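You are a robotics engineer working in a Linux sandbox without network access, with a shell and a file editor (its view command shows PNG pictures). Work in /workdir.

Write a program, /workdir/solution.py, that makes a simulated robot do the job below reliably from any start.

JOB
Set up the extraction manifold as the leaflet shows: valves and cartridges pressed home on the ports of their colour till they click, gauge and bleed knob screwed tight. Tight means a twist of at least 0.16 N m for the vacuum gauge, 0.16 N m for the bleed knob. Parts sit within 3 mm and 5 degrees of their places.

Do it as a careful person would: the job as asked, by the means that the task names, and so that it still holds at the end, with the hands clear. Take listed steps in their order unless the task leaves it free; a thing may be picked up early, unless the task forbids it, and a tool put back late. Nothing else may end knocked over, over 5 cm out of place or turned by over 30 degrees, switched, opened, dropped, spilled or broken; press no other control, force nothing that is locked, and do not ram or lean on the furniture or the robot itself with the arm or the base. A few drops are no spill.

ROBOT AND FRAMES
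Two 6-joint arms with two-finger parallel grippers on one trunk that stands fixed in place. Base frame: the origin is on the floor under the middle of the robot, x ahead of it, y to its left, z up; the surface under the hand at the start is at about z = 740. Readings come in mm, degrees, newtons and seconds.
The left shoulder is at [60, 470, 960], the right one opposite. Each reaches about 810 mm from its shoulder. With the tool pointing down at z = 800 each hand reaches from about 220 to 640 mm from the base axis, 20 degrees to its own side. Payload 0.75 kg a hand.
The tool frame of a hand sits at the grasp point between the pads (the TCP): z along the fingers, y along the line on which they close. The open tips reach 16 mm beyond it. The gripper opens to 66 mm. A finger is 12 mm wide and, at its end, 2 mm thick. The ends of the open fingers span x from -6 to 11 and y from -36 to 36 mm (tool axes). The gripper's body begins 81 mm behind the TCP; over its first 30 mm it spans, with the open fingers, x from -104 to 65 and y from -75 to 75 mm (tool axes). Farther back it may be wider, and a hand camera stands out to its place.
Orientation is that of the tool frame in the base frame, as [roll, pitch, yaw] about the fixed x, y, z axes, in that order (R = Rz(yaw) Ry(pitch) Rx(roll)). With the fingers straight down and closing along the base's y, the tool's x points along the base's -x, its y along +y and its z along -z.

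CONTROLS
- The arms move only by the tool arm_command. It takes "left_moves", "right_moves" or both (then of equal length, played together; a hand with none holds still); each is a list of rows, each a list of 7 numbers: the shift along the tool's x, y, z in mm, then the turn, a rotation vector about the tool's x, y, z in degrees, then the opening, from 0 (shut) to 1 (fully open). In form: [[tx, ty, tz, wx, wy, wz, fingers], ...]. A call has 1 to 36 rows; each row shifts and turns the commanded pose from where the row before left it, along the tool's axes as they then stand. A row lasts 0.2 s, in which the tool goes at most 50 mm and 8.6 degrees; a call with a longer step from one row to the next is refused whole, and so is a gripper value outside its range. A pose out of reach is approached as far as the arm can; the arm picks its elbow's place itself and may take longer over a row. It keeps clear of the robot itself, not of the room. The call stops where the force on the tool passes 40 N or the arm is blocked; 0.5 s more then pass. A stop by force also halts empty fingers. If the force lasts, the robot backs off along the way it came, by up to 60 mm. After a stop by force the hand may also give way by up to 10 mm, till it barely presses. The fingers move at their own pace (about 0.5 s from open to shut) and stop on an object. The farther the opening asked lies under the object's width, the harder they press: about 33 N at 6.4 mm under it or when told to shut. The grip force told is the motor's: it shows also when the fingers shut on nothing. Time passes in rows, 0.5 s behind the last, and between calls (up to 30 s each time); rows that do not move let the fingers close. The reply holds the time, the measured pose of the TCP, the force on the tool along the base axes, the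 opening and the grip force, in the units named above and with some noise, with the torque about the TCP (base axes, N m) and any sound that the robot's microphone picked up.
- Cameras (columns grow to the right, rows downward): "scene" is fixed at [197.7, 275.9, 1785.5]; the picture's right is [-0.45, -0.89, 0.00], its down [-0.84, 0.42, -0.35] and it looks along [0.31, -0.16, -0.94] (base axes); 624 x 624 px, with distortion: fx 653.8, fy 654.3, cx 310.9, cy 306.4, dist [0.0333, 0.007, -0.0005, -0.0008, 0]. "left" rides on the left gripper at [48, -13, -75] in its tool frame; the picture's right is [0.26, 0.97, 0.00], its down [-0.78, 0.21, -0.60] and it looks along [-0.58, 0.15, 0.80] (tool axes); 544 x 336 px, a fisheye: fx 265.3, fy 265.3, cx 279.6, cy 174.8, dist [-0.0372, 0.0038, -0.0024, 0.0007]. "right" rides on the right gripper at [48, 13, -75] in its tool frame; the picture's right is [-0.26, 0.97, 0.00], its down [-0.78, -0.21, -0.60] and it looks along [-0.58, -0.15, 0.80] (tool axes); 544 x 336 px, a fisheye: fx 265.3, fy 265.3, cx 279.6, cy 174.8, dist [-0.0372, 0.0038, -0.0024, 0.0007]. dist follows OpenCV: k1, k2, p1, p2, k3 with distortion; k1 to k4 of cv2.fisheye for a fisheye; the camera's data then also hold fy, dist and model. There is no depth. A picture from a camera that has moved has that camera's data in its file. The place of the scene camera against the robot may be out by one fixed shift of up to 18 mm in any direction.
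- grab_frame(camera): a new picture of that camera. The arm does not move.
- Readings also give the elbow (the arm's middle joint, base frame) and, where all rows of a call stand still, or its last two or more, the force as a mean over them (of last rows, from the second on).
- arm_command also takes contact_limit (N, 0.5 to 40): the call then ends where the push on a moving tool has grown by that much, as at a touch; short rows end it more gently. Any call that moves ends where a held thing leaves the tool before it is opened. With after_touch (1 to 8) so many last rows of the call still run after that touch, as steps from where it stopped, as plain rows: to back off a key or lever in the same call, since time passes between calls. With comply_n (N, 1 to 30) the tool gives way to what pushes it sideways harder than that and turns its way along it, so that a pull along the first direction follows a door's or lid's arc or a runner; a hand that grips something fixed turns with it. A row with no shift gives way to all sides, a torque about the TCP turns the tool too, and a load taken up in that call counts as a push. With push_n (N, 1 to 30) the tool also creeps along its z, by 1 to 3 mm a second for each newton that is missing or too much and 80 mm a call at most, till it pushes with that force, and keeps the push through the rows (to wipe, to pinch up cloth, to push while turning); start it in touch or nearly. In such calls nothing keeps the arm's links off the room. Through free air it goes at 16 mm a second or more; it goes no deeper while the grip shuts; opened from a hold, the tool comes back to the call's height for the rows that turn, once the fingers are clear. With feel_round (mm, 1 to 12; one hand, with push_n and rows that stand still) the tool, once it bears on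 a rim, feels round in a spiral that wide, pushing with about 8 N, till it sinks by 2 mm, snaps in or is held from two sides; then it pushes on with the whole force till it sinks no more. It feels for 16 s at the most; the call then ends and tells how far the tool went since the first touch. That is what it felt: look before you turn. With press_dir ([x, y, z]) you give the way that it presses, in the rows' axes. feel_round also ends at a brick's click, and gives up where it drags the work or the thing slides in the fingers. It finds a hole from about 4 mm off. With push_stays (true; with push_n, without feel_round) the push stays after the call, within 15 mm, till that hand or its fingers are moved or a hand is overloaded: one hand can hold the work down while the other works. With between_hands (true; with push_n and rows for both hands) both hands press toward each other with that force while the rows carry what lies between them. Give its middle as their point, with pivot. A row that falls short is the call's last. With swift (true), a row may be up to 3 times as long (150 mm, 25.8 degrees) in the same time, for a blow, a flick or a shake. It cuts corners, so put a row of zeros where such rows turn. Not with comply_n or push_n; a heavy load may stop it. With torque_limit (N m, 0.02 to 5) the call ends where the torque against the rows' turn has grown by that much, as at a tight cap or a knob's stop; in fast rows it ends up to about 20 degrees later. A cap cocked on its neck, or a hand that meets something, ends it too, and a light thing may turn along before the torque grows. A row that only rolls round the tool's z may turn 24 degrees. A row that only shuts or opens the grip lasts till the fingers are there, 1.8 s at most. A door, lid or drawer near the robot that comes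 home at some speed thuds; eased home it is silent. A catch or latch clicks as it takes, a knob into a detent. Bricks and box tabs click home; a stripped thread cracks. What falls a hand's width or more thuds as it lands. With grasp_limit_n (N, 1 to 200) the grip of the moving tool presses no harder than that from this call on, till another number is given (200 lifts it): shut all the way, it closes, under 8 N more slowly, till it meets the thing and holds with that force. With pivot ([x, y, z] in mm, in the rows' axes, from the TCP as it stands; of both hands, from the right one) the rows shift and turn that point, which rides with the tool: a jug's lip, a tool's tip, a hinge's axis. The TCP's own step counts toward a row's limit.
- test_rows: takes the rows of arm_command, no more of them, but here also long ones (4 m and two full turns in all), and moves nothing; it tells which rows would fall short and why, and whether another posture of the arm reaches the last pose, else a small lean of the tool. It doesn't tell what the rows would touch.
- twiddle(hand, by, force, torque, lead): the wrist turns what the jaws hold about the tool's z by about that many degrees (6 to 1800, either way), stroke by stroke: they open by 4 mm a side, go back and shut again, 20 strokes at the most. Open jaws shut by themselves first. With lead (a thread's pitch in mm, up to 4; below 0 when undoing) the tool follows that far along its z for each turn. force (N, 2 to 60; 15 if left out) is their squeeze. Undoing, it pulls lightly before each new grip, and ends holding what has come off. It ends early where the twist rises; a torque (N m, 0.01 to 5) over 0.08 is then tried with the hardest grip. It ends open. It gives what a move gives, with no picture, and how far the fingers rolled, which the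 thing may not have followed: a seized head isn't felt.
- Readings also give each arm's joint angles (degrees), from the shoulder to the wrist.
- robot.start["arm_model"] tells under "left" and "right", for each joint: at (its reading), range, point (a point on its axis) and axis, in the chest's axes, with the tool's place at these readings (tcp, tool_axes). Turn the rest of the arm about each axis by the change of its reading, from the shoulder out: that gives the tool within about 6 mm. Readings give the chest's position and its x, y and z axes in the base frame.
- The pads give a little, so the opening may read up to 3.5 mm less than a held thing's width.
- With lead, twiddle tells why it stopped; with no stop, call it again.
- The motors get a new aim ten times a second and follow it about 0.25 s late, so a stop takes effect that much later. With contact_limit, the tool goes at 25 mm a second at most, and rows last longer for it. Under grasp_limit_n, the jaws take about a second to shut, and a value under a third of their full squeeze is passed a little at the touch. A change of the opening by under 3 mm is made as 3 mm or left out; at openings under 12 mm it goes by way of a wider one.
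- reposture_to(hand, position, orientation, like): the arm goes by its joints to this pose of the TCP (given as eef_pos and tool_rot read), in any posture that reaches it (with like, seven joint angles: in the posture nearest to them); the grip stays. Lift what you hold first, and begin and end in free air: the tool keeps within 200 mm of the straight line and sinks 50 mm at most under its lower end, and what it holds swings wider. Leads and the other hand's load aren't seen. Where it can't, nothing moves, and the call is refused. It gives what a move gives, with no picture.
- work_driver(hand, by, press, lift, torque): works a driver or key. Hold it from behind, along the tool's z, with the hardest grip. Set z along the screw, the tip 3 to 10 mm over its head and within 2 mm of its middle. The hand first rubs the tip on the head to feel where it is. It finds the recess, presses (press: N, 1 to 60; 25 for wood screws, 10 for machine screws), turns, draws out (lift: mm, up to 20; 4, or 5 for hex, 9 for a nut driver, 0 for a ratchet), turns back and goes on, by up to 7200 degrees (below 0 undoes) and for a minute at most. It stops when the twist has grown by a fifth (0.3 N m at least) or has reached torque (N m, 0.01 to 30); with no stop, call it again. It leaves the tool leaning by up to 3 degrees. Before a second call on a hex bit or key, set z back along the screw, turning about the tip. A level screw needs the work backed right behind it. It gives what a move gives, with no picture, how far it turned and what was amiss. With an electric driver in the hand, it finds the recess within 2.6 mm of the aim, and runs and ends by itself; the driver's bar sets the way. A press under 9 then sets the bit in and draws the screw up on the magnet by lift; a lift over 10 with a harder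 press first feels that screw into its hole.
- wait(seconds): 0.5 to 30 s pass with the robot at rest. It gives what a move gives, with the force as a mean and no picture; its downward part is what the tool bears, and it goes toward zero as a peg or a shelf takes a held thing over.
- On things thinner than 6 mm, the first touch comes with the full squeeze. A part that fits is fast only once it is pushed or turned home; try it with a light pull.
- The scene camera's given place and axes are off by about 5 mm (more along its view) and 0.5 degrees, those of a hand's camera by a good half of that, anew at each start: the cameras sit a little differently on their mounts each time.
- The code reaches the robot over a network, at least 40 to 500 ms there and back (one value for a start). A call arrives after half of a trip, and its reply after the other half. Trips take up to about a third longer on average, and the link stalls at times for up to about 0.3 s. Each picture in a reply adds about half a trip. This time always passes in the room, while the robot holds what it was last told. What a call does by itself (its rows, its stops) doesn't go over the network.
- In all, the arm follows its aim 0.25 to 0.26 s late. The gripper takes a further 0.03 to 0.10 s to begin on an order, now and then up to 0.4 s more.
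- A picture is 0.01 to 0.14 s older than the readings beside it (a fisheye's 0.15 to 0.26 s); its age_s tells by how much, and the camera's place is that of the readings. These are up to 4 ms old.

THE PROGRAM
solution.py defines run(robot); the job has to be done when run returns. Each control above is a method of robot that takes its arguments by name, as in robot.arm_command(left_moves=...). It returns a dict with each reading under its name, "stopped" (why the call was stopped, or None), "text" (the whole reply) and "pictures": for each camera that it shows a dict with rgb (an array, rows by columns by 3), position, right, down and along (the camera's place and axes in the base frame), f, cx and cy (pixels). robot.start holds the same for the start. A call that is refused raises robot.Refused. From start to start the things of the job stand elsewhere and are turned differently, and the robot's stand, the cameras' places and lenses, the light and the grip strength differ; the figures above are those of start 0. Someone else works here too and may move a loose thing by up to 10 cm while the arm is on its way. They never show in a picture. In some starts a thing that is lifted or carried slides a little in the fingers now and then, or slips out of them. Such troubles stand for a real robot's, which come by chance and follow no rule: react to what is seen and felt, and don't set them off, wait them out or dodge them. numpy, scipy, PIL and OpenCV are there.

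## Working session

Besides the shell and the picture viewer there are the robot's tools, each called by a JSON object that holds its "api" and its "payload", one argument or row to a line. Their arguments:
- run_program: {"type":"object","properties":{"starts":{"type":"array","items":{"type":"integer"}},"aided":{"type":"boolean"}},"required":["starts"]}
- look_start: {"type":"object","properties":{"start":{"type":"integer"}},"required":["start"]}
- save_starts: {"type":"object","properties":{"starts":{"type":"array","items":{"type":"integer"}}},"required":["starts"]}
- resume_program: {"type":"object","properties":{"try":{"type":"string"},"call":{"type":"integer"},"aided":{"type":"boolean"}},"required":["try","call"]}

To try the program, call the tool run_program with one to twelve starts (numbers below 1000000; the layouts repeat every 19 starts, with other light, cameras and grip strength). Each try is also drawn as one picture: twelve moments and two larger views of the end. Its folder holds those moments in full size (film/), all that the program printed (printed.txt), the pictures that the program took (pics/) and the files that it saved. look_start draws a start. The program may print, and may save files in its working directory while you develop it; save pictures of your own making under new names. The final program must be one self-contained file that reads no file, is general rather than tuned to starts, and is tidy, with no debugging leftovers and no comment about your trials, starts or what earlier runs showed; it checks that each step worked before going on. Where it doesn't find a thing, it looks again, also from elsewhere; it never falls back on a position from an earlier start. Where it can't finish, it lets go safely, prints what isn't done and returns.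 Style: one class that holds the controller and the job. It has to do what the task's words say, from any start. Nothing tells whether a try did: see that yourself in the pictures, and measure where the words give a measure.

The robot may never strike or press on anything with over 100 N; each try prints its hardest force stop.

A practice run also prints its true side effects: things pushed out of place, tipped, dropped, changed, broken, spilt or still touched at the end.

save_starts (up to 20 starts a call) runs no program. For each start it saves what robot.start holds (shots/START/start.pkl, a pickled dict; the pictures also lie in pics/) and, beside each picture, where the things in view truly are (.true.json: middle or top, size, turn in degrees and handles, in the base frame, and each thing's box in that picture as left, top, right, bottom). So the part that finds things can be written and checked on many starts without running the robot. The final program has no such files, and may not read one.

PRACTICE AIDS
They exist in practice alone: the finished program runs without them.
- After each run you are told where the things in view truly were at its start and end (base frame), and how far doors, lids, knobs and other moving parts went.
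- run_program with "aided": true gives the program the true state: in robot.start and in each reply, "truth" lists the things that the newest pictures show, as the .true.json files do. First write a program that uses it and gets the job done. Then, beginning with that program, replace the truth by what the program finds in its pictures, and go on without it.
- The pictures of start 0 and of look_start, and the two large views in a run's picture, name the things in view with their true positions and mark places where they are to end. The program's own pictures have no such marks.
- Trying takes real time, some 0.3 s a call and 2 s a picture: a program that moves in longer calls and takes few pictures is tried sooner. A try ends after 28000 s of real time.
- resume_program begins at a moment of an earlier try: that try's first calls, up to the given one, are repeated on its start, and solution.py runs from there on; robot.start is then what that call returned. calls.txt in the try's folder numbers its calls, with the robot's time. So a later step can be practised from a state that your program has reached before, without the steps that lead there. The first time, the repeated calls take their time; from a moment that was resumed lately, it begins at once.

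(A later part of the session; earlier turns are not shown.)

```bash
cd /workdir && cat p_job.py
```

```text
    # ------------------------------------------------------------ finding things

    def survey(self):
        for hand in HANDS:
            self.park(hand)
            for opening in (FULL_GAP, 30):
                self.set_fingers(hand, opening)
                self.sight_fingers(hand)
        view = self.snap("scene")
        for name, hand in OWNERS.items():
            if not self.find(view, name, hand):
                raise Trouble(f"the {name} was not found")

    def look(self, hand, *names):
        """Measures things in a new picture of a hand's camera, the held one first. Gives those that were seen."""
        view, held, seen = self.snap(hand), self.held(hand), []
        if held:
            self.loosen(held, self.slip(held, 0.1, 0.15))
            if self.measure(view, held, leeway=self.slip(held, 2.0, 4.0)):
                seen.append(held)
        return seen + [name for name in names if self.measure(view, name, leeway=2 * PLAY)]

    # ------------------------------------------------------------ planning a hold

    def room(self, goal, gap, places):
        """The least distance from the hand to the table and to the things at these places."""
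        points = carry(goal, hand_points(gap))
        return min([points[:, 2].min() - TABLE] + [distance_to(self.shapes[name], carry(inverse(pose), points))
                                                   for name, pose in places.items()
                                                   if np.linalg.norm((pose - goal)[:3, 3]) < 330])

    def rate_hold(self, hand, point, heading, lean, lift, gap, places):
        goal = pinch_pose(point, heading, lean)
        stretch = max(self.stretch(hand, goal), self.stretch(hand, shifted(goal, UP * lift)))
        bend = min(self.bend(hand, backed_off(goal, height)) for height in (0, 60, 120))
        if stretch > REACH or bend < 11:
            return -100.0
        way = point - self.arms[hand]["chain"]["shoulder"]
        askew = abs(wrap(heading - np.degrees(np.arctan2(way[1], way[0]))))
        return min(self.room(goal, gap, places), 7) - 0.02 * askew - 0.08 * max(stretch - EASY_REACH, 0) - 0.25 * max(22 - bend, 0)

    def plan(self, hand, name, mouth, depth):
        """Picks the lean and both headings with most room and least lean, for taking a thing into a socket."""
        kind, source, target = kind_of(name), self.pose(name), shifted(mouth, -depth * UP)
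        places = {other: self.pose(other) for other in self.things() if other != name}
        swing = (-WRING, 0, WRING) if self.is_plugged(name) else (0,)
        options = []
        for lean in range(kind["lean"], 62, 4):
            def taking(heading):
                return min(self.rate_hold(hand, carry(source, UP * kind["at"]), heading + more, lean, 0 if more else 20,
                                          kind["width"] + kind["spare"], places) for more in swing)

            def leaving(heading):
                return self.rate_hold(hand, carry(target, UP * kind["at"]), heading, lean, depth + kind["hover"],
                                      kind["width"] + kind["spare"], places)

            if name == "lid":
                pairs = [(yaw_of(source) + side, yaw_of(target) + side) for side in (90, -90)]
            elif name == "rack":
                pairs = [(heading + wrap(yaw_of(source) - yaw_of(target), 180), heading) for heading in range(-70, 71, 5)]
            else:
                pairs = [[max(range(-85, 86, 5), key=rate) for rate in (taking, leaving)]]
            options += [(taking(first) + leaving(second) - 0.08 * lean, lean, first, second) for first, second in pairs]
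        score, lean, first, second = max(options)
        if score < -20:
            raise Trouble(f"the {name} is out of reach")
        return {**kind, "lean": lean, "from": first - yaw_of(source), "to": second, "score": score}

    def arc(self, hand, name):
        """The lean and the two headings between which the hand has room to turn a thing on its stud."""
        kind, places = kind_of(name), {other: self.pose(other) for other in self.things() if other != name}
        point = carry(self.pose("tank"), (*STUDS[name][:2], BLOCK_TOP + kind["at"]))
        options = []
        for lean in range(20, 45, 4):
            for first in range(0, 90, 5):
                last = first
                while last < first + 95 and self.has_room(hand, point, last, lean, kind["width"] + 7, places):
                    last += 5
                options.append((last - first - 0.3 * lean, lean, first, last - 5))
        return max(options)[1:]

    def has_room(self, hand, point, heading, lean, gap, places):
        goal = pinch_pose(point, heading, lean)
        return self.stretch(hand, goal) < EASY_REACH + 15 and self.bend(hand, goal) > 15 and self.room(goal, gap, places) > 2.5

    # ------------------------------------------------------------ picking up and putting down

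    def is_plugged(self, name):
        return self.marks(name)[0] == "lid" and name != "lid"

    def marks(self, name):
        """What to measure in order to know where a thing is."""
        parent = self.nodes[name]["parent"]
        if parent in ("stand", "tray"):
            return [parent]
        if parent == "lid" or parent and "valve" in parent:
            return ["lid", name]
        return [name] if parent is None or name == "lid" else ["tank", name]

    def pick(self, hand, name, hold):
        marks, plugged = self.marks(name), self.is_plugged(name)

        def goal():
            return pinch_pose(carry(self.pose(name), UP * hold["at"]), hold["from"] + yaw_of(self.pose(name)), hold["lean"])

        def look():
            if not self.look(hand, *marks):
                self.lost.add(marks[0])
                raise Trouble(f"the {marks[0]} is not where it was")

        above = height_of(self.shapes[name]) - hold["at"] + 14
        self.travel(hand, backed_off(goal(), above + 70), opening=FULL_GAP)
        look()
        self.glide(hand, self.drawn_in(hand, backed_off(goal(), above + 25)), pace=15)
        look()
        self.glide(hand, self.drawn_in(hand, backed_off(goal(), above), REACH + 8), pace=15, opening=hold["width"] + hold["spare"])
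        look()
        self.glide(hand, goal(), pace=8)
        self.look(hand, *marks)
        self.settle(hand, goal(), within=1.0, tries=3)
        self.trim(hand, goal(), within=0.6, tries=4)
        self.set_fingers(hand, 0, grasp_limit_n=200)
        if abs(self.gap(hand) - hold["width"] + 1.2) > 3:
            self.lost.add(marks[0])
            raise Trouble(f"the {name} is not in the fingers")
        mouth = shifted(self.pose(name), UP * hold["entry"])
        self.hand_to(name, hand, doubt([0.5, 0.5, 0.3], [0.5, 0.5, 1.5]))
        self.holds[hand] = hold
        self.look(hand)
        if plugged:
            self.wring_out(hand, mouth)
        self.rise(hand, 20)
        self.look(hand)

    def wring_out(self, hand, mouth):
        """Draws a part out of a port by turning it to and fro; a plain pull would lift the lid."""
        start, angle = self.pose(hand), 0
        for attempt in range(4):
            poses = []
            for turn_to in (WRING, -WRING, WRING, -WRING, 0):
                poses += [twisted(start, np.r_[0, 0, 7 + attempt, 0, 0, np.radians(between)], mouth[:3, 3])
                          for between in np.linspace(angle, turn_to, 2 + abs(turn_to - angle) // 7)[1:]]
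                angle = turn_to
            self.follow(hand, poses)
            self.loosen("lid", PLAY)
            if self.pose(self.held(hand))[2, 3] > mouth[2, 3] + 2 and self.measure(self.snap(hand), "lid", 0.72):
                return
        raise Trouble(f"the {self.held(hand)} does not come out of its port")

    def fetch(self, hand, name, base, mouth, depth):
        """Takes a thing in hand, so held that it can go that deep into a socket of a base thing."""
        if self.held(hand) != name:
            self.park(OTHER[hand])
            hold = self.plan(hand, name, self.pose(base) @ frame(mouth), depth)
            if base == "tank":
                self.rehearse(hand, hold, mouth)
            self.pick(hand, name, hold)

    def rehearse(self, hand, hold, mouth):
        """Measures the tank with the empty hand from where the held thing will hide it."""
        for back, rise in ((70, 40), (35, 0), (0, 0)):
            point = carry(self.pose("tank"), mouth) + UP * (hold["at"] + hold["hover"] + rise)
            goal = pinch_pose(point, hold["to"], hold["lean"])
            self.travel(hand, shifted(goal, -back * unit(goal[:3, 2] * [1, 1, 0])), opening=FULL_GAP)
            self.look(hand, "tank")

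    def goal_for(self, hand, base, at):
        """The tool's pose at which the held thing is at a place on a base; a round thing is turned to suit the hold."""
        name, target = self.held(hand), self.pose(base) @ frame(at)
        back = inverse(self.nodes[name]["local"])
        off = self.holds[hand]["to"] - heading_of(target @ back)
        return target @ upright((0, 0, 0), {"lid": 0, "rack": 180 * np.rint(off / 180)}.get(name, off)) @ back

    def place_on(self, name, base):
        return carry(inverse(self.pose(base)), self.pose(name)[:3, 3])

    def set_in(self, hand, base, mouth, marks):
        """Brings the held thing over a socket and sinks it in lightly, as deep as it needs to be guided."""
        name, hold = self.held(hand), self.holds[hand]

        def goal(height, aside=(0, 0, 0)):
            return shifted(self.goal_for(hand, base, mouth), UP * height + aside)

        def height():
            return self.place_on(name, base)[2] - mouth[2]

        clear = max(TABLE + RIM + 12 - carry(self.pose(base), mouth)[2], 0) if base == "rack" else 0
        self.travel(hand, backed_off(goal(hold["hover"] + clear), 60))
        self.look(hand, *marks)
        for hover in sorted({hold["hover"] + clear, hold["hover"]}, reverse=True):
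            self.glide(hand, self.drawn_in(hand, goal(hover), REACH + 8), pace=12)
            self.look(hand, *marks)
        for ahead, across in ((0, 0), (-1, 0), (1, 0), (0, 1), (0, -1), (-2, 0), (2, 0), (-3, 0), (3, 0)):
            aside = carry(upright((0, 0, 0), hold["to"]), (1.2 * ahead, 1.2 * across, 0))
            self.glide(hand, goal(5, aside), pace=4)
            self.look(hand, *marks)
            foot = self.nodes[name]["local"][:3, 3]
            self.creep(hand, foot, carry(goal(2, aside), foot) - carry(self.pose(hand), foot))
            self.trim(hand, goal(2, aside), foot, within=0.45)
            for _ in range(5):
                before = height()
                by = (carry(goal(0, aside), foot) - carry(self.pose(hand), foot)) * (0.7 if before > 0 else 0.3)
                self.creep(hand, foot, np.append(by[:2], -2.5 if before > 0.5 else -4.0))
                if height() < -hold["entry"] or before - height() < 0.4 and before < 1.5:
                    break
            for push in range(3, hold["push"] + 1, 2):
                if height() > -hold["entry"]:
                    self.press(hand, shifted(self.pose(hand), -0.5 * UP), push)
            self.look(hand, *marks)
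            if height() < -0.75 * hold["entry"] and np.linalg.norm((self.place_on(name, base) - mouth)[:2]) < 6:
                return
        raise Trouble(f"the {name} does not go into its place")

    def lower(self, hand, base, seat):
        """Lets the held thing down its guide until it rests on its seat."""
        name = self.held(hand)
        for height in (40, 12, 3, -3):
            if self.place_on(name, base)[2] > seat[2] + height + 2:
                aim = np.append(self.place_on(name, base)[:2] + np.array(seat[:2]), 2 * seat[2] + 2 * height) / 2
                self.glide(hand, self.goal_for(hand, base, aim), pace=6)

    def let_go(self, hand, base):
        name, hold = self.held(hand), self.holds[hand]
        self.press(hand, self.pose(hand), 0)
        self.hand_to(name, base, doubt(0.8, 1.5))
        self.loosen(self.marks(name)[0] if self.is_plugged(name) else base, PLAY)
        self.set_fingers(hand, hold["width"] + hold["spare"])
        self.withdraw(hand, slant=self.is_plugged(name))

    def withdraw(self, hand, slant=False):
        start = self.pose(hand)
        self.glide(hand, self.drawn_in(hand, shifted(start, -55 * start[:3, 2] if slant else 45 * UP)), pace=8)
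        self.glide(hand, self.drawn_in(hand, backed_off(start, 100)), opening=FULL_GAP)

    def spot(self, hand, name, marks):
        """Measures a thing that was put down, from other sides too if it is not seen at once."""
        for side in (0, 25, -25):
            if side:
                top = carry(self.pose(name), UP * height_of(self.shapes[name]))
                self.travel(hand, backed_off(pinch_pose(top, heading_of(start) + side, 28), 100))
            else:
                start = self.pose(hand)
            view = self.snap(hand)
            for mark in marks:
                self.measure(view, mark, leeway=2 * PLAY)
            if self.measure(view, name, 0.55, leeway=doubt(2.0, 2.0)):
                return
        self.lost.add(name)
        raise Trouble(f"the {name} is not to be seen in its place")

    def check(self, hand, name, base, seat, marks):
        """Objects unless a thing that was put down sits upright on its seat."""
        self.spot(hand, name, marks)
        local = inverse(self.pose(base)) @ self.pose(name)
        miss = local[:3, 3] - seat
        if np.linalg.norm(miss[:2]) > 5 or miss[2] > 3 or np.linalg.norm(local[:2, 2]) > np.radians(6):
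            raise Trouble(f"the {name} does not sit right")

    # ------------------------------------------------------------ the leaflet's steps

    def put(self, name, base, seat, depth):
        """Stands a thing on a seat that lies so deep in its guide."""
        hand, mouth, marks = "left", seat + depth * UP, ["tank", base][:1 + (base != "tank")]
        self.fetch(hand, name, base, mouth, depth)
        self.set_in(hand, base, mouth, marks)
        self.lower(hand, base, seat)
        self.let_go(hand, base)
        self.check(hand, name, base, seat, marks)

    def screw(self, name):
        """Sets the knob or gauge on its stud and turns it, stroke by stroke, till it stands against the slipping pads."""
        hand, kind, mouth = "right", kind_of(name), np.append(STUDS[name][:2], THREAD_TOP)
        if self.nodes[name]["parent"] != "tank":
            self.fetch(hand, name, "tank", mouth, kind["entry"])
            self.set_in(hand, "tank", mouth, ["tank"])
            self.press(hand, self.pose(hand), 0)
            self.hand_to(name, "tank", doubt([0.5, 0.5, 1.5], 1.0))
        lean, last, first = self.arc(hand, name)
        gap, grip = kind["width"] + 7, 1000 * SLIP_TWIST / (PAD_FRICTION * kind["width"])

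        def at(heading):
            return pinch_pose(self.pose(name)[:3, 3] + UP * kind["at"], heading, lean)

        def sweep(a, b):
            return [at(heading) for heading in np.linspace(a, b, 2 + int(abs(b - a) / 7.4))[1:]]

        def stroke(squeeze):
            """Goes back open and turns forward. Gives the twist at the end, as the last joint feels it."""
            stopped = self.follow(hand, [gap, *sweep(last, first), None, 0 if squeeze else gap, *sweep(first, last)],
                                  relax=False, grasp_limit_n=squeeze or grip)
            way = self.read_pose(hand)[:3, 2]
            return [] if stopped else [self.now[hand + "_wrist_torque"] @ way / way[2]]

        def height():
            self.loosen("tank", doubt([0.3, 0.3, 0], [0, 0, 0.1]))
            self.loosen(name, doubt([0.1, 0.1, 0.8], 0.2))
            if name not in self.look(hand, "tank", name):
                self.look(hand, "tank", name)
            return self.place_on(name, "tank")[2] - THREAD_FOOT

        self.set_fingers(hand, gap)
        self.follow(hand, sweep(heading_of(self.pose(hand)), first))
        height()
        self.follow(hand, sweep(first, last))
        idle = np.mean(stroke(0) + stroke(0) + stroke(0) or 0)
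        for _ in range(int(900 / (first - last))):
            left = height()
            twists = sum((stroke(grip if left < 1.5 else 12) for _ in range(4)), [])
            print(name, round(left, 1), round(grip), round(idle, 2), np.round(twists - idle, 2).tolist(), self.true(name))
            if left < 1.5 and len(twists) > 2 and np.median(twists[-3:]) - idle > 1.4 * TIGHT:
                break
            grip *= 1.2 if left < 0.3 else 1
        else:
            raise Trouble(f"the {name} does not get tight")
        self.set_fingers(hand, gap)
        self.withdraw(hand)

    def plug(self, name):
        """Presses a valve or cartridge home; one that the right hand can't take there, it leaves in the blue port for the left."""
        colour, part = name.split()

        def socket(colour):
            return ("lid", np.array([PORTS[colour], 0, LID_TOP])) if part == "valve" else (colour + " valve", VALVE_TOP * UP)

        hand = "left" if PORTS[colour] < 0 else "right"
        if hand == "left" and self.held(hand) != name and not self.is_plugged(name):
            base, mouth = socket("blue")
            self.fetch("right", name, base, mouth, TIP)
            self.set_in("right", base, mouth, ["lid"])
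            self.let_go("right", base)
            self.check("right", name, base, mouth - UP * kind_of(name)["entry"], ["lid"])
        base, mouth = socket(colour)
        self.fetch(hand, name, base, mouth, TIP)
        self.set_in(hand, base, mouth, ["lid"])
        start = self.pose(hand)
        for push in range(11, 38, 3):
            stopped = self.press(hand, shifted(start, UP * (self.pose(hand)[2, 3] - start[2, 3] - 1)), push)
            print("push", push, self.now[hand + "_contact_force"], self.place_on(name, base) - mouth)
            if stopped or "snap" in self.now["text"]:
                break
        clicked = "snap" in self.now["text"]
        self.let_go(hand, base)
        if not clicked:
            raise Trouble(f"the {name} did not click")
        self.add(name, base, frame(mouth - TIP * UP), doubt(0.2, 0.3))

    def steps(self):
        """What the leaflet asks for, in its order: a description and how to do it."""
        steps = [("rack into the tank", self.put, "rack", "tank", FLOOR * UP, RIM - FLOOR)]
        for number, x in enumerate(sorted(PORTS.values(), reverse=True)):
            steps.append((f"vial {number + 1} into the rack", self.put_vial, f"vial {number + 1}", x))
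        steps += [(f"{name} screwed tight", self.screw, name) for name in ("knob", "gauge")]
        steps.append(("lid onto the tank", self.put, "lid", "tank", (RIM - LID_LIP) * UP, LID_LIP))
        return steps + [(f"{colour} {part} pressed home", self.plug, f"{colour} {part}")
                        for part in ("valve", "cartridge") for colour in ("yellow", "red", "green", "blue")]

    def put_vial(self, name, x):
        along = np.sign((inverse(self.pose("tank")) @ self.pose("rack"))[0, 0])
        self.put(name, "rack", np.array([x * along, 0, HOLE_FLOOR]), RACK_TOP - 1.5 - HOLE_FLOOR)

    def recover(self):
        """After trouble: takes the hands up and clear, and looks for whatever is missing."""
        for hand in HANDS:
            if self.pose(hand)[2, 3] < TABLE + 240:
                if not self.held(hand):
                    self.set_fingers(hand, min(self.gap(hand) + 8, FULL_GAP))
                self.glide(hand, self.drawn_in(hand, shifted(self.pose(hand), 60 * UP)), pace=8)
        for name in sorted(self.lost):
            for hand in HANDS:
                self.park(hand)
            if name not in OWNERS or not self.find(self.snap("scene"), name, OWNERS[name]):
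                raise Trouble(f"the {name} was not found")
            self.lost.remove(name)

    def attempt(self, action, *arguments):
        for tries_left in (3, 2, 1, 0):
            try:
                self.recover() if tries_left < 3 else None
                return action(*arguments)
            except Trouble as trouble:
                print(f"Trouble: {trouble}.")
                if not tries_left:
                    raise
```

```bash
cd /workdir && cat p_core.py p_move.py
```

```text
# ---------------------------------------------------------------- the controller and the job

HANDS = ("left", "right")
SIDE = {"left": 1, "right": -1}
OTHER = {"left": "right", "right": "left"}
REACH, EASY_REACH = 586.0, 552.0  # from shoulder to wrist
GIVE = np.array([0, 0.23, 0.15, 0.4, 0.4, 0])  # degrees that a joint yields to 1 N m
TIGHT, SLIP_TWIST, PAD_FRICTION = 0.16, 0.42, 0.5  # N m asked for, and N m at which the pads are to slip
WRING = 25  # degrees to each side by which a part is turned out of a port
PLAY = doubt([1.0, 1.0, 0.05], [0.03, 0.03, 0.4])  # how far a touch may jog a thing that stands


class Trouble(Exception):
    """A step did not go as planned."""


class ManifoldJob:
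    """Keeps one estimate of arms, cameras and things, moves the arms by it and does the leaflet's steps."""

    def __init__(self, robot):
        self.robot, self.now = robot, robot.start
        self.shapes, self.packed = kit()
        self.nodes, self.spread, self.arms = {}, np.zeros((0, 0)), {}
        self.holds, self.lost, self.wrong = {}, set(), []
        chest = frame(self.now["chest position"], square_up(np.transpose(self.now["chest axes"])))
        for hand in HANDS:
            chain = make_chain(self.now["arm_model"][hand], chest)
            read = self.read_pose(hand)
            given = inverse(read) @ make_view(self.now["pictures"][hand])["pose"]
            self.arms[hand] = {"chain": chain, "joints": chain["at"], "seen at": chain["at"], "given": given,
                               "command": shifted(read, 5 * UP), "bias": np.zeros(6), "opening": 1.0, "offsets": np.zeros(6),
                               "slot": self.new_slot(np.diag(np.radians([0.9, 0.7, 0.9, 2.3, 2, 2.3]) ** 2))}
            about = lever(frame(chain["shoulder"]), np.eye(4))
            self.add(hand + " base", None, np.eye(4), about @ doubt(2.5, 0.3) @ about.T)
            self.add(hand, hand + " base", np.eye(4), doubt(0.8, 0.25))
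            self.add(hand + " camera", hand, given, doubt(3.2, 0.3))
        self.add("scene camera", None, make_view(self.now["pictures"]["scene"])["pose"], doubt(10, 0.5))
        self.take_in(self.now)

    # ------------------------------------------------------------ the estimate: a tree of poses with one covariance

    def new_slot(self, spread):
        size = len(self.spread)
        self.spread = np.pad(self.spread, (0, 6))
        self.spread[size:, size:] = spread
        return slice(size, size + 6)

    def add(self, name, parent, local, spread):
        """Puts a thing at a pose on its parent, forgetting what was known about it."""
        slot = self.nodes[name]["slot"] if name in self.nodes else self.new_slot(spread)
        self.spread[slot], self.spread[:, slot] = 0, 0
        self.spread[slot, slot] = spread
        self.nodes[name] = {"parent": parent, "local": local, "slot": slot}

    def loosen(self, name, spread):
        slot = self.nodes[name]["slot"]
        self.spread[slot, slot] += spread

    def trace(self, name):
        """A node's pose, and its twist for each error in the estimate."""
        if name is None:
            return np.eye(4), np.zeros((6, len(self.spread)))
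        node = self.nodes[name]
        pose, rates = self.trace(node["parent"])
        if name in self.arms:
            arm = self.arms[name]
            link, joint_rates = forward(arm["chain"], arm["joints"] + arm["offsets"])
            rates = lever(pose, pose @ link) @ rates
            rates[:, arm["slot"]] += spin(pose) @ joint_rates
            pose = pose @ link
        rates = lever(pose, pose @ node["local"]) @ rates
        pose = pose @ node["local"]
        rates[:, node["slot"]] += spin(pose)
        return pose, rates

    def pose(self, name):
        return self.trace(name)[0]

    def relation(self, name, other):
        """Both poses, and the twist of the first against the other for each error in the estimate."""
        (pose, rates), (base, base_rates) = self.trace(name), self.trace(other)
        return pose, base, rates - lever(base, pose) @ base_rates

    def hand_to(self, name, parent, spread):
        """From now on the thing rides with another parent."""
        pose, base, link = self.relation(name, parent)
        node, change = self.nodes[name], np.eye(len(self.spread))
        change[node["slot"]] = spin(pose).T @ link
        self.spread = change @ self.spread @ change.T
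        node["parent"], node["local"] = parent, inverse(base) @ pose
        self.loosen(name, spread)

    def correct(self, change):
        for node in self.nodes.values():
            node["local"] = nudged(node["local"], change[node["slot"]])
        for arm in self.arms.values():
            arm["offsets"] = arm["offsets"] + change[arm["slot"]]

    def children(self, parent):
        return [name for name, node in self.nodes.items() if node["parent"] == parent and name in self.shapes]

    def things(self):
        return [name for name in self.nodes if name in self.shapes]

    def held(self, hand):
        return next(iter(self.children(hand)), None)

    # ------------------------------------------------------------ looking

    def snap(self, camera):
        """A new picture, with the fingers masked and the arm's joints brought up to its moment."""
        view = make_view(self.robot.grab_frame(camera=camera)["pictures"][camera])
        view["camera"] = camera + " camera"
        if camera in self.arms:
            arm, slot = self.arms[camera], self.nodes[camera]["slot"]
            arm["joints"] = backward(arm["chain"], view["pose"] @ inverse(arm["given"]), arm["joints"])
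            keep = 0.97 * np.exp(-np.linalg.norm(arm["joints"] - arm["seen at"]) / np.radians(60))
            arm["seen at"] = arm["joints"]
            self.nodes[camera]["local"] = blend(np.eye(4), self.nodes[camera]["local"], keep)
            self.spread[slot] *= keep
            self.spread[:, slot] *= keep
            self.loosen(camera, (1 - keep ** 2) * doubt(0.8, 0.25))
            view["free"] = cv2.erode(cv2.blur(view["rgb"].max(2), (3, 3)), np.ones((7, 7), np.uint8)) > 3
            view["lens"] = view["free"]
            to_camera = inverse(self.nodes[view["camera"]]["local"])
            for side, piece in itertools.product((1, -1), FINGER):
                blank_out(view, carry(to_camera, finger_points(hull_points(piece, 20), side, self.gap(camera))))
                blank_out(view, carry(to_camera, finger_points(piece, side, self.gap(camera))))
        return view

    def outline(self, view, name):
        """The edges of a thing, and of what is packed in it, that nothing hides from the view's camera."""
        inside = [child for child in self.children(name) if name in ("stand", "tray")]
        model = joined(self.shapes[name], [(self.shapes[child], self.nodes[child]["local"][:3, 3]) for child in inside])
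        pose, eye = self.pose(name), self.pose(view["camera"])[:3, 3]
        table = visible_edges(model, carry(inverse(pose), eye))
        for other in self.things():
            if other != name and other not in inside:
                back = inverse(self.pose(other))
                table = table[~hidden(self.shapes[other], carry(back, eye), carry(back @ pose, table[:, :3]))]
        return shape([table])

    def measure(self, view, name, least=0.6, model=None, leeway=None):
        """Fits a thing's outline in a view and, if enough of it is found, corrects the estimate.

        The leeway is how far it may have moved unnoticed; it is granted if that fits clearly better."""
        model = model or self.outline(view, name)
        pose, view["pose"], link = self.relation(name, view["camera"])
        prior = link @ self.spread @ link.T + (doubt(0.08, 0.04) if view["fisheye"] else doubt(1.0, 0.2))
        found = locate(view, model, pose, prior)
        if leeway is not None and (found is None or found["share"] < 0.9):
            wide = prior + spin(pose) @ leeway @ spin(pose).T
            moved = locate(view, model, pose, wide)
            if moved and moved["share"] >= least and (found is None or moved["count"] > 1.12 * found["count"] + 2):
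                self.loosen(name, leeway)
                found, prior = moved, wide
        if found is None or found["share"] < least or found["count"] < 14 or found["surprise"] > 45:
            return False
        gain = self.spread @ link.T @ np.linalg.inv(prior)
        seen = inverse(view["pose"]) @ found["pose"]
        for _ in range(3 if view["fisheye"] else 1):
            self.correct(gain @ gap_between(self.pose(name), self.pose(view["camera"]) @ seen))
        self.spread -= gain @ (prior - found["doubt"]) @ gain.T
        self.spread = (self.spread + self.spread.T) / 2
        return True

    def slip(self, name, shift, turn_degrees):
        """The doubt of a held thing that may have slid and pivoted between the pads."""
        local = self.nodes[name]["local"]
        closing = np.array([0.0, 1.0, 0.0])
        pads = frame(PINCH, square_up(np.stack([np.cross(closing, local[:3, 2]), closing, local[:3, 2]], 1)))
        rates = spin(local).T @ lever(pads, local) @ spin(pads)
        return rates @ doubt(shift * np.array([0.4, 0.1, 1]), turn_degrees * np.array([0.5, 1, 0.5])) @ rates.T

    def sight_fingers(self, hand):
        """Finds where the hand's camera truly sits, from the fingers in its picture."""
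        view = self.snap(hand)
        view["free"] = view["lens"]
        return self.measure(view, hand, 0.8, finger_outline(self.gap(hand)))

    def find(self, view, name, hand):
        """Searches the scene picture for a thing, all over the table within a hand's reach."""
        view["pose"] = self.pose(view["camera"])
        model = joined(self.shapes[name], [(self.shapes[part], at) for part, (holder, at) in self.packed.items()
                                           if holder == name and self.nodes.get(part, {"parent": name})["parent"] == name])
        shoulder = self.arms[hand]["chain"]["shoulder"]
        places = [(x, y, TABLE) for x in np.arange(260, 900, 110) for y in np.arange(-715, 720, 110)
                  if np.hypot(x - shoulder[0], y - shoulder[1]) < 820 and SIDE[hand] * y < 640]
        yaws = {"knob": [0], "gauge": [0], "rack": range(-180, 0, 5), "stand": range(-180, 0, 5)}.get(name, range(-180, 180, 5))
        reach = 85 * view["f"][0] / np.linalg.norm(view["pose"][:3, 3] - [500, 0, TABLE])
        ranked = search(view, model, [upright(place, yaw) for place in places for yaw in yaws], reach)
        prior, fits = doubt([60, 60, 8], [0.5, 0.5, 6]), []
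        for _, guess, shift in ranked[:12]:
            fits.append(fit(view, model, guess, prior, guess, shift))
        found = best_fit(fits)
        if found is None or found["share"] < 0.55:
            return False
        eye, at = view["pose"][:3, 3], found["pose"][:3, 3]
        at = eye + (at - eye) * (TABLE - eye[2]) / (at[2] - eye[2])
        self.add(name, None, upright(at, yaw_of(found["pose"])), doubt([20, 20, 0.3], [0.1, 0.1, 4]))
        for part, (holder, at) in self.packed.items():
            if holder == name and part not in self.nodes:
                self.add(part, name, frame(at), doubt([0.3, 0.3, 0.1], 0.4))
        return self.measure(view, name, 0.5)

    # ------------------------------------------------------------ readings

    def read_pose(self, hand):
        return frame(self.now[hand + "_eef_pos"], Rotation.from_euler("xyz", self.now[hand + "_tool_rot"], degrees=True).as_matrix())

    def gap(self, hand):
        return self.now[hand + "_finger_gap"]

    def take_in(self, reply):
        self.now = reply
        for hand, arm in self.arms.items():
            arm["joints"] = backward(arm["chain"], self.read_pose(hand), np.radians(reply[hand + "_joint angles"])[arm["chain"]["real"]])

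    # ------------------------------------------------------------ moving (poses are true ones, as far as they are known)

    def joints_for(self, hand, goal, near=None):
        """The joint readings at which the tool is at the goal."""
        arm = self.arms[hand]
        local = inverse(self.pose(hand + " base")) @ goal @ inverse(self.nodes[hand]["local"])
        return backward(arm["chain"], local, (arm["joints"] if near is None else near) + arm["offsets"]) - arm["offsets"]

    def outreach(self, hand, goal):
        """The way from the shoulder to where the wrist would be."""
        chain = self.arms[hand]["chain"]
        return carry(goal, chain["wrist"]) - carry(self.nodes[hand + " base"]["local"], chain["shoulder"])

    def stretch(self, hand, goal):
        return np.linalg.norm(self.outreach(hand, goal))

    def bend(self, hand, goal):
        """How many degrees the tool would be off the forearm's line, or off the side where the wrist flips."""
        out, (upper, fore) = self.outreach(hand, goal), self.arms[hand]["chain"]["links"]
        far, ahead = np.linalg.norm(out), unit(out * [1, 1, 0])
        slope = np.arcsin(out[2] / far) - np.arccos(min((far ** 2 + fore ** 2 - upper ** 2) / (2 * far * fore), 1))
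        under = goal[:3, 2] @ (np.sin(slope) * ahead - np.cos(slope) * UP)
        aside = abs(goal[:3, 2] @ np.cross(UP, ahead))
        return np.degrees(np.arcsin(min(np.hypot(under, aside) if under > 0 else max(aside + 0.3 * under, 0), 1)))

    def drawn_in(self, hand, goal, reach=REACH):
        """The goal, moved level toward the shoulder as far as needed to reach it."""
        out = self.outreach(hand, goal)
        spare = np.sqrt(max(reach ** 2 - out[2] ** 2, 0)) - np.linalg.norm(out[:2])
        return shifted(goal, min(spare, 0) * np.append(unit(out[:2]), 0))

    def slack(self, hand, joints, push=0.0):
        """How far each joint sags from its aim while the tool pushes down so hard, and how far friction makes it trail."""
        chain = self.arms[hand]["chain"]
        pose, rates = forward(chain, joints)
        wrist, body, tip = (-(lever(pose, pose @ frame(point)) @ rates)[2] for point in (chain["wrist"], (0, 0, -100), PINCH))
        load = 0.00981 * (0.7 * wrist + 0.9 * body)
        load[1] += 0.00981 * (wrist[1] - wrist[2])
        weight = kind_of(self.held(hand))["weight"] if self.held(hand) else 0.0
        return (np.radians(load * [0, 0.12, 0.05, 0, 0, 0] + 0.001 * GIVE * (weight - push) * tip),
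                np.radians([0.17, 0.57 + 0.05 * abs(load[1]), 0.9 - 0.11 * abs(load[2]), 0.1, 0.2, 0.2]))

    def aim(self, hand):
        """Where the motors are told to be; a stop leaves them an offset that bears the arm's weight."""
        arm = self.arms[hand]
        return backward(arm["chain"], arm["command"], arm["joints"]) + arm["bias"]

    def send(self, hand, steps, **options):
        """Plays a row for each step: an aim for the joints, a new opening in mm, or None to hold still."""
        arm, rows = self.arms[hand], []
        for step in steps:
            if np.isscalar(step):
                arm["opening"] = float(np.clip(step / FULL_GAP, 0, 1))
            start = arm["command"]
            goal = forward(arm["chain"], step - arm["bias"])[0] if np.ndim(step) else start
            twist = gap_between(start, goal)
            count = int(max(np.linalg.norm(twist[:3]) / 48, np.linalg.norm(twist[3:]) / np.radians(8.5))) + 1
            for share in np.arange(1, count + 1) / count:
                part = inverse(arm["command"]) @ blend(start, goal, share)
                row = np.round(np.r_[part[:3, 3], np.degrees(turn_of(part))], 4)
                rows.append([*row.tolist(), arm["opening"]])
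                arm["command"] = nudged(arm["command"], np.r_[row[:3], np.radians(row[3:])])
        for first in range(0, len(rows), 36):
            self.take_in(self.robot.arm_command(**{hand + "_moves": rows[first:first + 36]}, **options))
            stopped = self.now["stopped"] or ("out of reach" if "out of reach" in self.now["text"] else None)
            if stopped:
                arm["command"], arm["bias"] = self.read_pose(hand), -self.slack(hand, arm["joints"])[0]
            name = self.held(hand)
            if name and self.gap(hand) < kind_of(name)["width"] - 7:
                self.hand_to(name, None, doubt(30, 10))
                self.lost.add(name)
                raise Trouble(f"the {name} slipped out of the fingers")
            if stopped:
                return stopped
        return None

    def follow(self, hand, steps, relax=True, **options):
        """Like send, but through poses, with sag and friction made up for. Learns from what the end misses by."""
        arm = self.arms[hand]
        joints, aims, resting = arm["joints"], [], True
        for step in steps:
            if not np.ndim(step):
                aims.append(step)
                resting = True
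                continue
            before, joints = joints, self.joints_for(hand, step, joints)
            sag, drag = self.slack(hand, joints)
            push = drag * np.clip((joints - before) / np.radians(0.04), -1, 1)
            if resting and len(steps) > 1:
                aims.append(before - sag + push)
            aims.append(joints - sag + push)
            resting = False
        stopped = self.send(hand, aims + [None, None, joints - sag][:3 if relax else 1], **options)
        if not stopped:
            believed = backward(arm["chain"], arm["command"], arm["joints"])
            arm["command"] = forward(arm["chain"], believed + 0.4 * np.clip(arm["joints"] - joints, -0.02, 0.02))[0]
        return stopped

    def glide(self, hand, *goals, pace=30.0, opening=None, **options):
        """Takes the wrist along straight lines to the goals, easing in and out."""
        wrist, poses = frame(self.arms[hand]["chain"]["wrist"]), []
        for start, goal in zip([self.pose(hand), *goals], goals):
            twist = gap_between(start, goal)
            count = int(1.4 * max(np.linalg.norm(twist[:3]), 280 * np.linalg.norm(twist[3:])) / pace) + 1
            shares = (1 - np.cos(np.pi * np.arange(1, count + 1) / count)) / 2
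            shares = 0.75 * shares + 0.25 * np.arange(1, count + 1) / count
            poses += [blend(start @ wrist, goal @ wrist, share) @ inverse(wrist) for share in shares]
        return self.follow(hand, poses if opening is None else [opening, *poses], **options)

    def settle(self, hand, goal, point=PINCH, within=0.5, tries=6):
        """Corrects the tool until a point on it is where the goal has it. Gives what it still misses by."""
        for attempt in range(tries + 1):
            miss = carry(goal, point) - carry(self.pose(hand), point)
            if attempt == tries or np.linalg.norm(miss * [1, 1, 0.4]) < within or self.glide(hand, goal, pace=8):
                break
        return miss

    def creep(self, hand, point, by):
        """Moves a point on the tool a few mm by shoulder and wrist alone; the elbow's friction would spoil it."""
        arm = self.arms[hand]
        chain, joints = arm["chain"], arm["joints"]
        aim = self.aim(hand)
        if by[2]:
            pose, rates = forward(chain, joints)
            way = (lever(pose, pose @ frame(point)) @ rates)[:3, 1]
            sag, drag = self.slack(hand, joints)
            aim[1] = joints[1] + by[2] / way[2] - sag[1] + drag[1] * np.sign(by[2] / way[2])
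            by = by - way * by[2] / way[2]
        pose = forward(chain, aim)[0]
        wrist = carry(pose, chain["wrist"])
        out = carry(pose, point) - wrist
        swing = np.cross(out, by - UP * (by @ out) / out[2]) / (out @ out)
        aim = backward(chain, twisted(pose, np.r_[0, 0, 0, swing], wrist), aim)
        roll = np.radians([0, 0, 0, 0, 0, 2])  # small steps are only followed while some joint is on the move
        return self.send(hand, [aim + roll, aim - roll, aim])

    def trim(self, hand, goal, point=PINCH, within=0.5, tries=6):
        """Nudges the tool sideways until a point on it is over where the goal has it."""
        for attempt in range(tries + 1):
            miss = (carry(goal, point) - carry(self.pose(hand), point)) * [1, 1, 0]
            if attempt == tries or np.linalg.norm(miss) < within:
                return np.linalg.norm(miss)
            self.creep(hand, point, 0.8 * miss)

    def press(self, hand, goal, push):
        """Leans down on what keeps the tool from the goal, with all joints loaded so that the push is straight."""
        joints = self.joints_for(hand, goal)
        sag, drag = self.slack(hand, joints, push)
        aim = joints - sag + drag * np.clip((self.slack(hand, joints)[0] - sag) / np.radians(0.1), -1, 1)
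        return self.send(hand, list(np.linspace(self.aim(hand), aim, 5)[1:]) + [None])

    def rise(self, hand, height):
        """Lifts the tool. A stretched arm moves its shoulder and then its elbow: together, their friction reads as a blow."""
        start, arm = self.pose(hand), self.arms[hand]
        if self.stretch(hand, start) < EASY_REACH + 12:
            return self.glide(hand, shifted(start, UP * height), pace=8)
        joints, aims = arm["joints"], []
        for shoulder, elbow in ((-6.0 - height / 11, -0.2), (0.2, 11.0)):
            change = np.radians([0, shoulder, elbow, 0, -shoulder - elbow, 0])
            for share in np.linspace(0, 1, 10):
                sag, drag = self.slack(hand, joints + share * change)
                aims.append(joints + share * change - sag + 0.7 * drag * np.sign(change))
            joints = joints + change
        return self.send(hand, aims + [None, joints - sag])

    def set_fingers(self, hand, opening, **options):
        self.send(hand, [opening], **options)

    def route(self, hand, goal):
        """The poses through which the hand, and what it holds, goes over everything on the table."""
        start, held = self.pose(hand), self.held(hand)
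        top = max([TABLE + RIM] + [self.pose(name)[2, 3] + height_of(self.shapes[name]) for name in self.things() if name != held])
        level = top + 30 + (start[2, 3] - self.pose(held)[2, 3] if held else 20)
        ends = [shifted(pose, UP * max(level - pose[2, 3], 0)) for pose in (start, goal)]
        ways = [self.drawn_in(hand, end, EASY_REACH) for end, pose in zip(ends, (start, goal)) if pose[2, 3] < level - 5]
        if np.linalg.norm((goal - start)[:2, 3]) < 50:
            ways = []
        if min(self.bend(hand, blend(*ends, share)) for share in np.linspace(0.1, 0.9, 9)) < 10:
            middle = blend(*ends, 0.5)
            ways = [self.drawn_in(hand, pose) for pose in (ends[0], tool_pose(middle[:3, 3], heading_of(middle), 0), ends[1])]
        return [*ways, self.drawn_in(hand, goal)]

    def travel(self, hand, goal, **options):
        """Goes to a pose in free air; more slowly with a heavy load, or after a stop."""
        heavy = self.held(hand) and kind_of(self.held(hand))["weight"] > 3
        for pace in (12, 8, 6) if heavy else (30, 12, 6):
            if not self.glide(hand, *self.route(hand, goal), pace=pace, **options):
                return
        raise Trouble(f"the {hand} arm was stopped on its way")

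    def park(self, hand):
        shoulder = self.arms[hand]["chain"]["shoulder"]
        heading = SIDE[hand] * 70
        goal = upright(shoulder, heading) @ tool_pose((200, 0, 70), 0, 0)
        if np.linalg.norm((goal - self.pose(hand))[:3, 3]) > 40:
            self.travel(hand, tool_pose(shoulder + [230, 0, 70], 0, 0))
            self.glide(hand, goal, pace=45)
```

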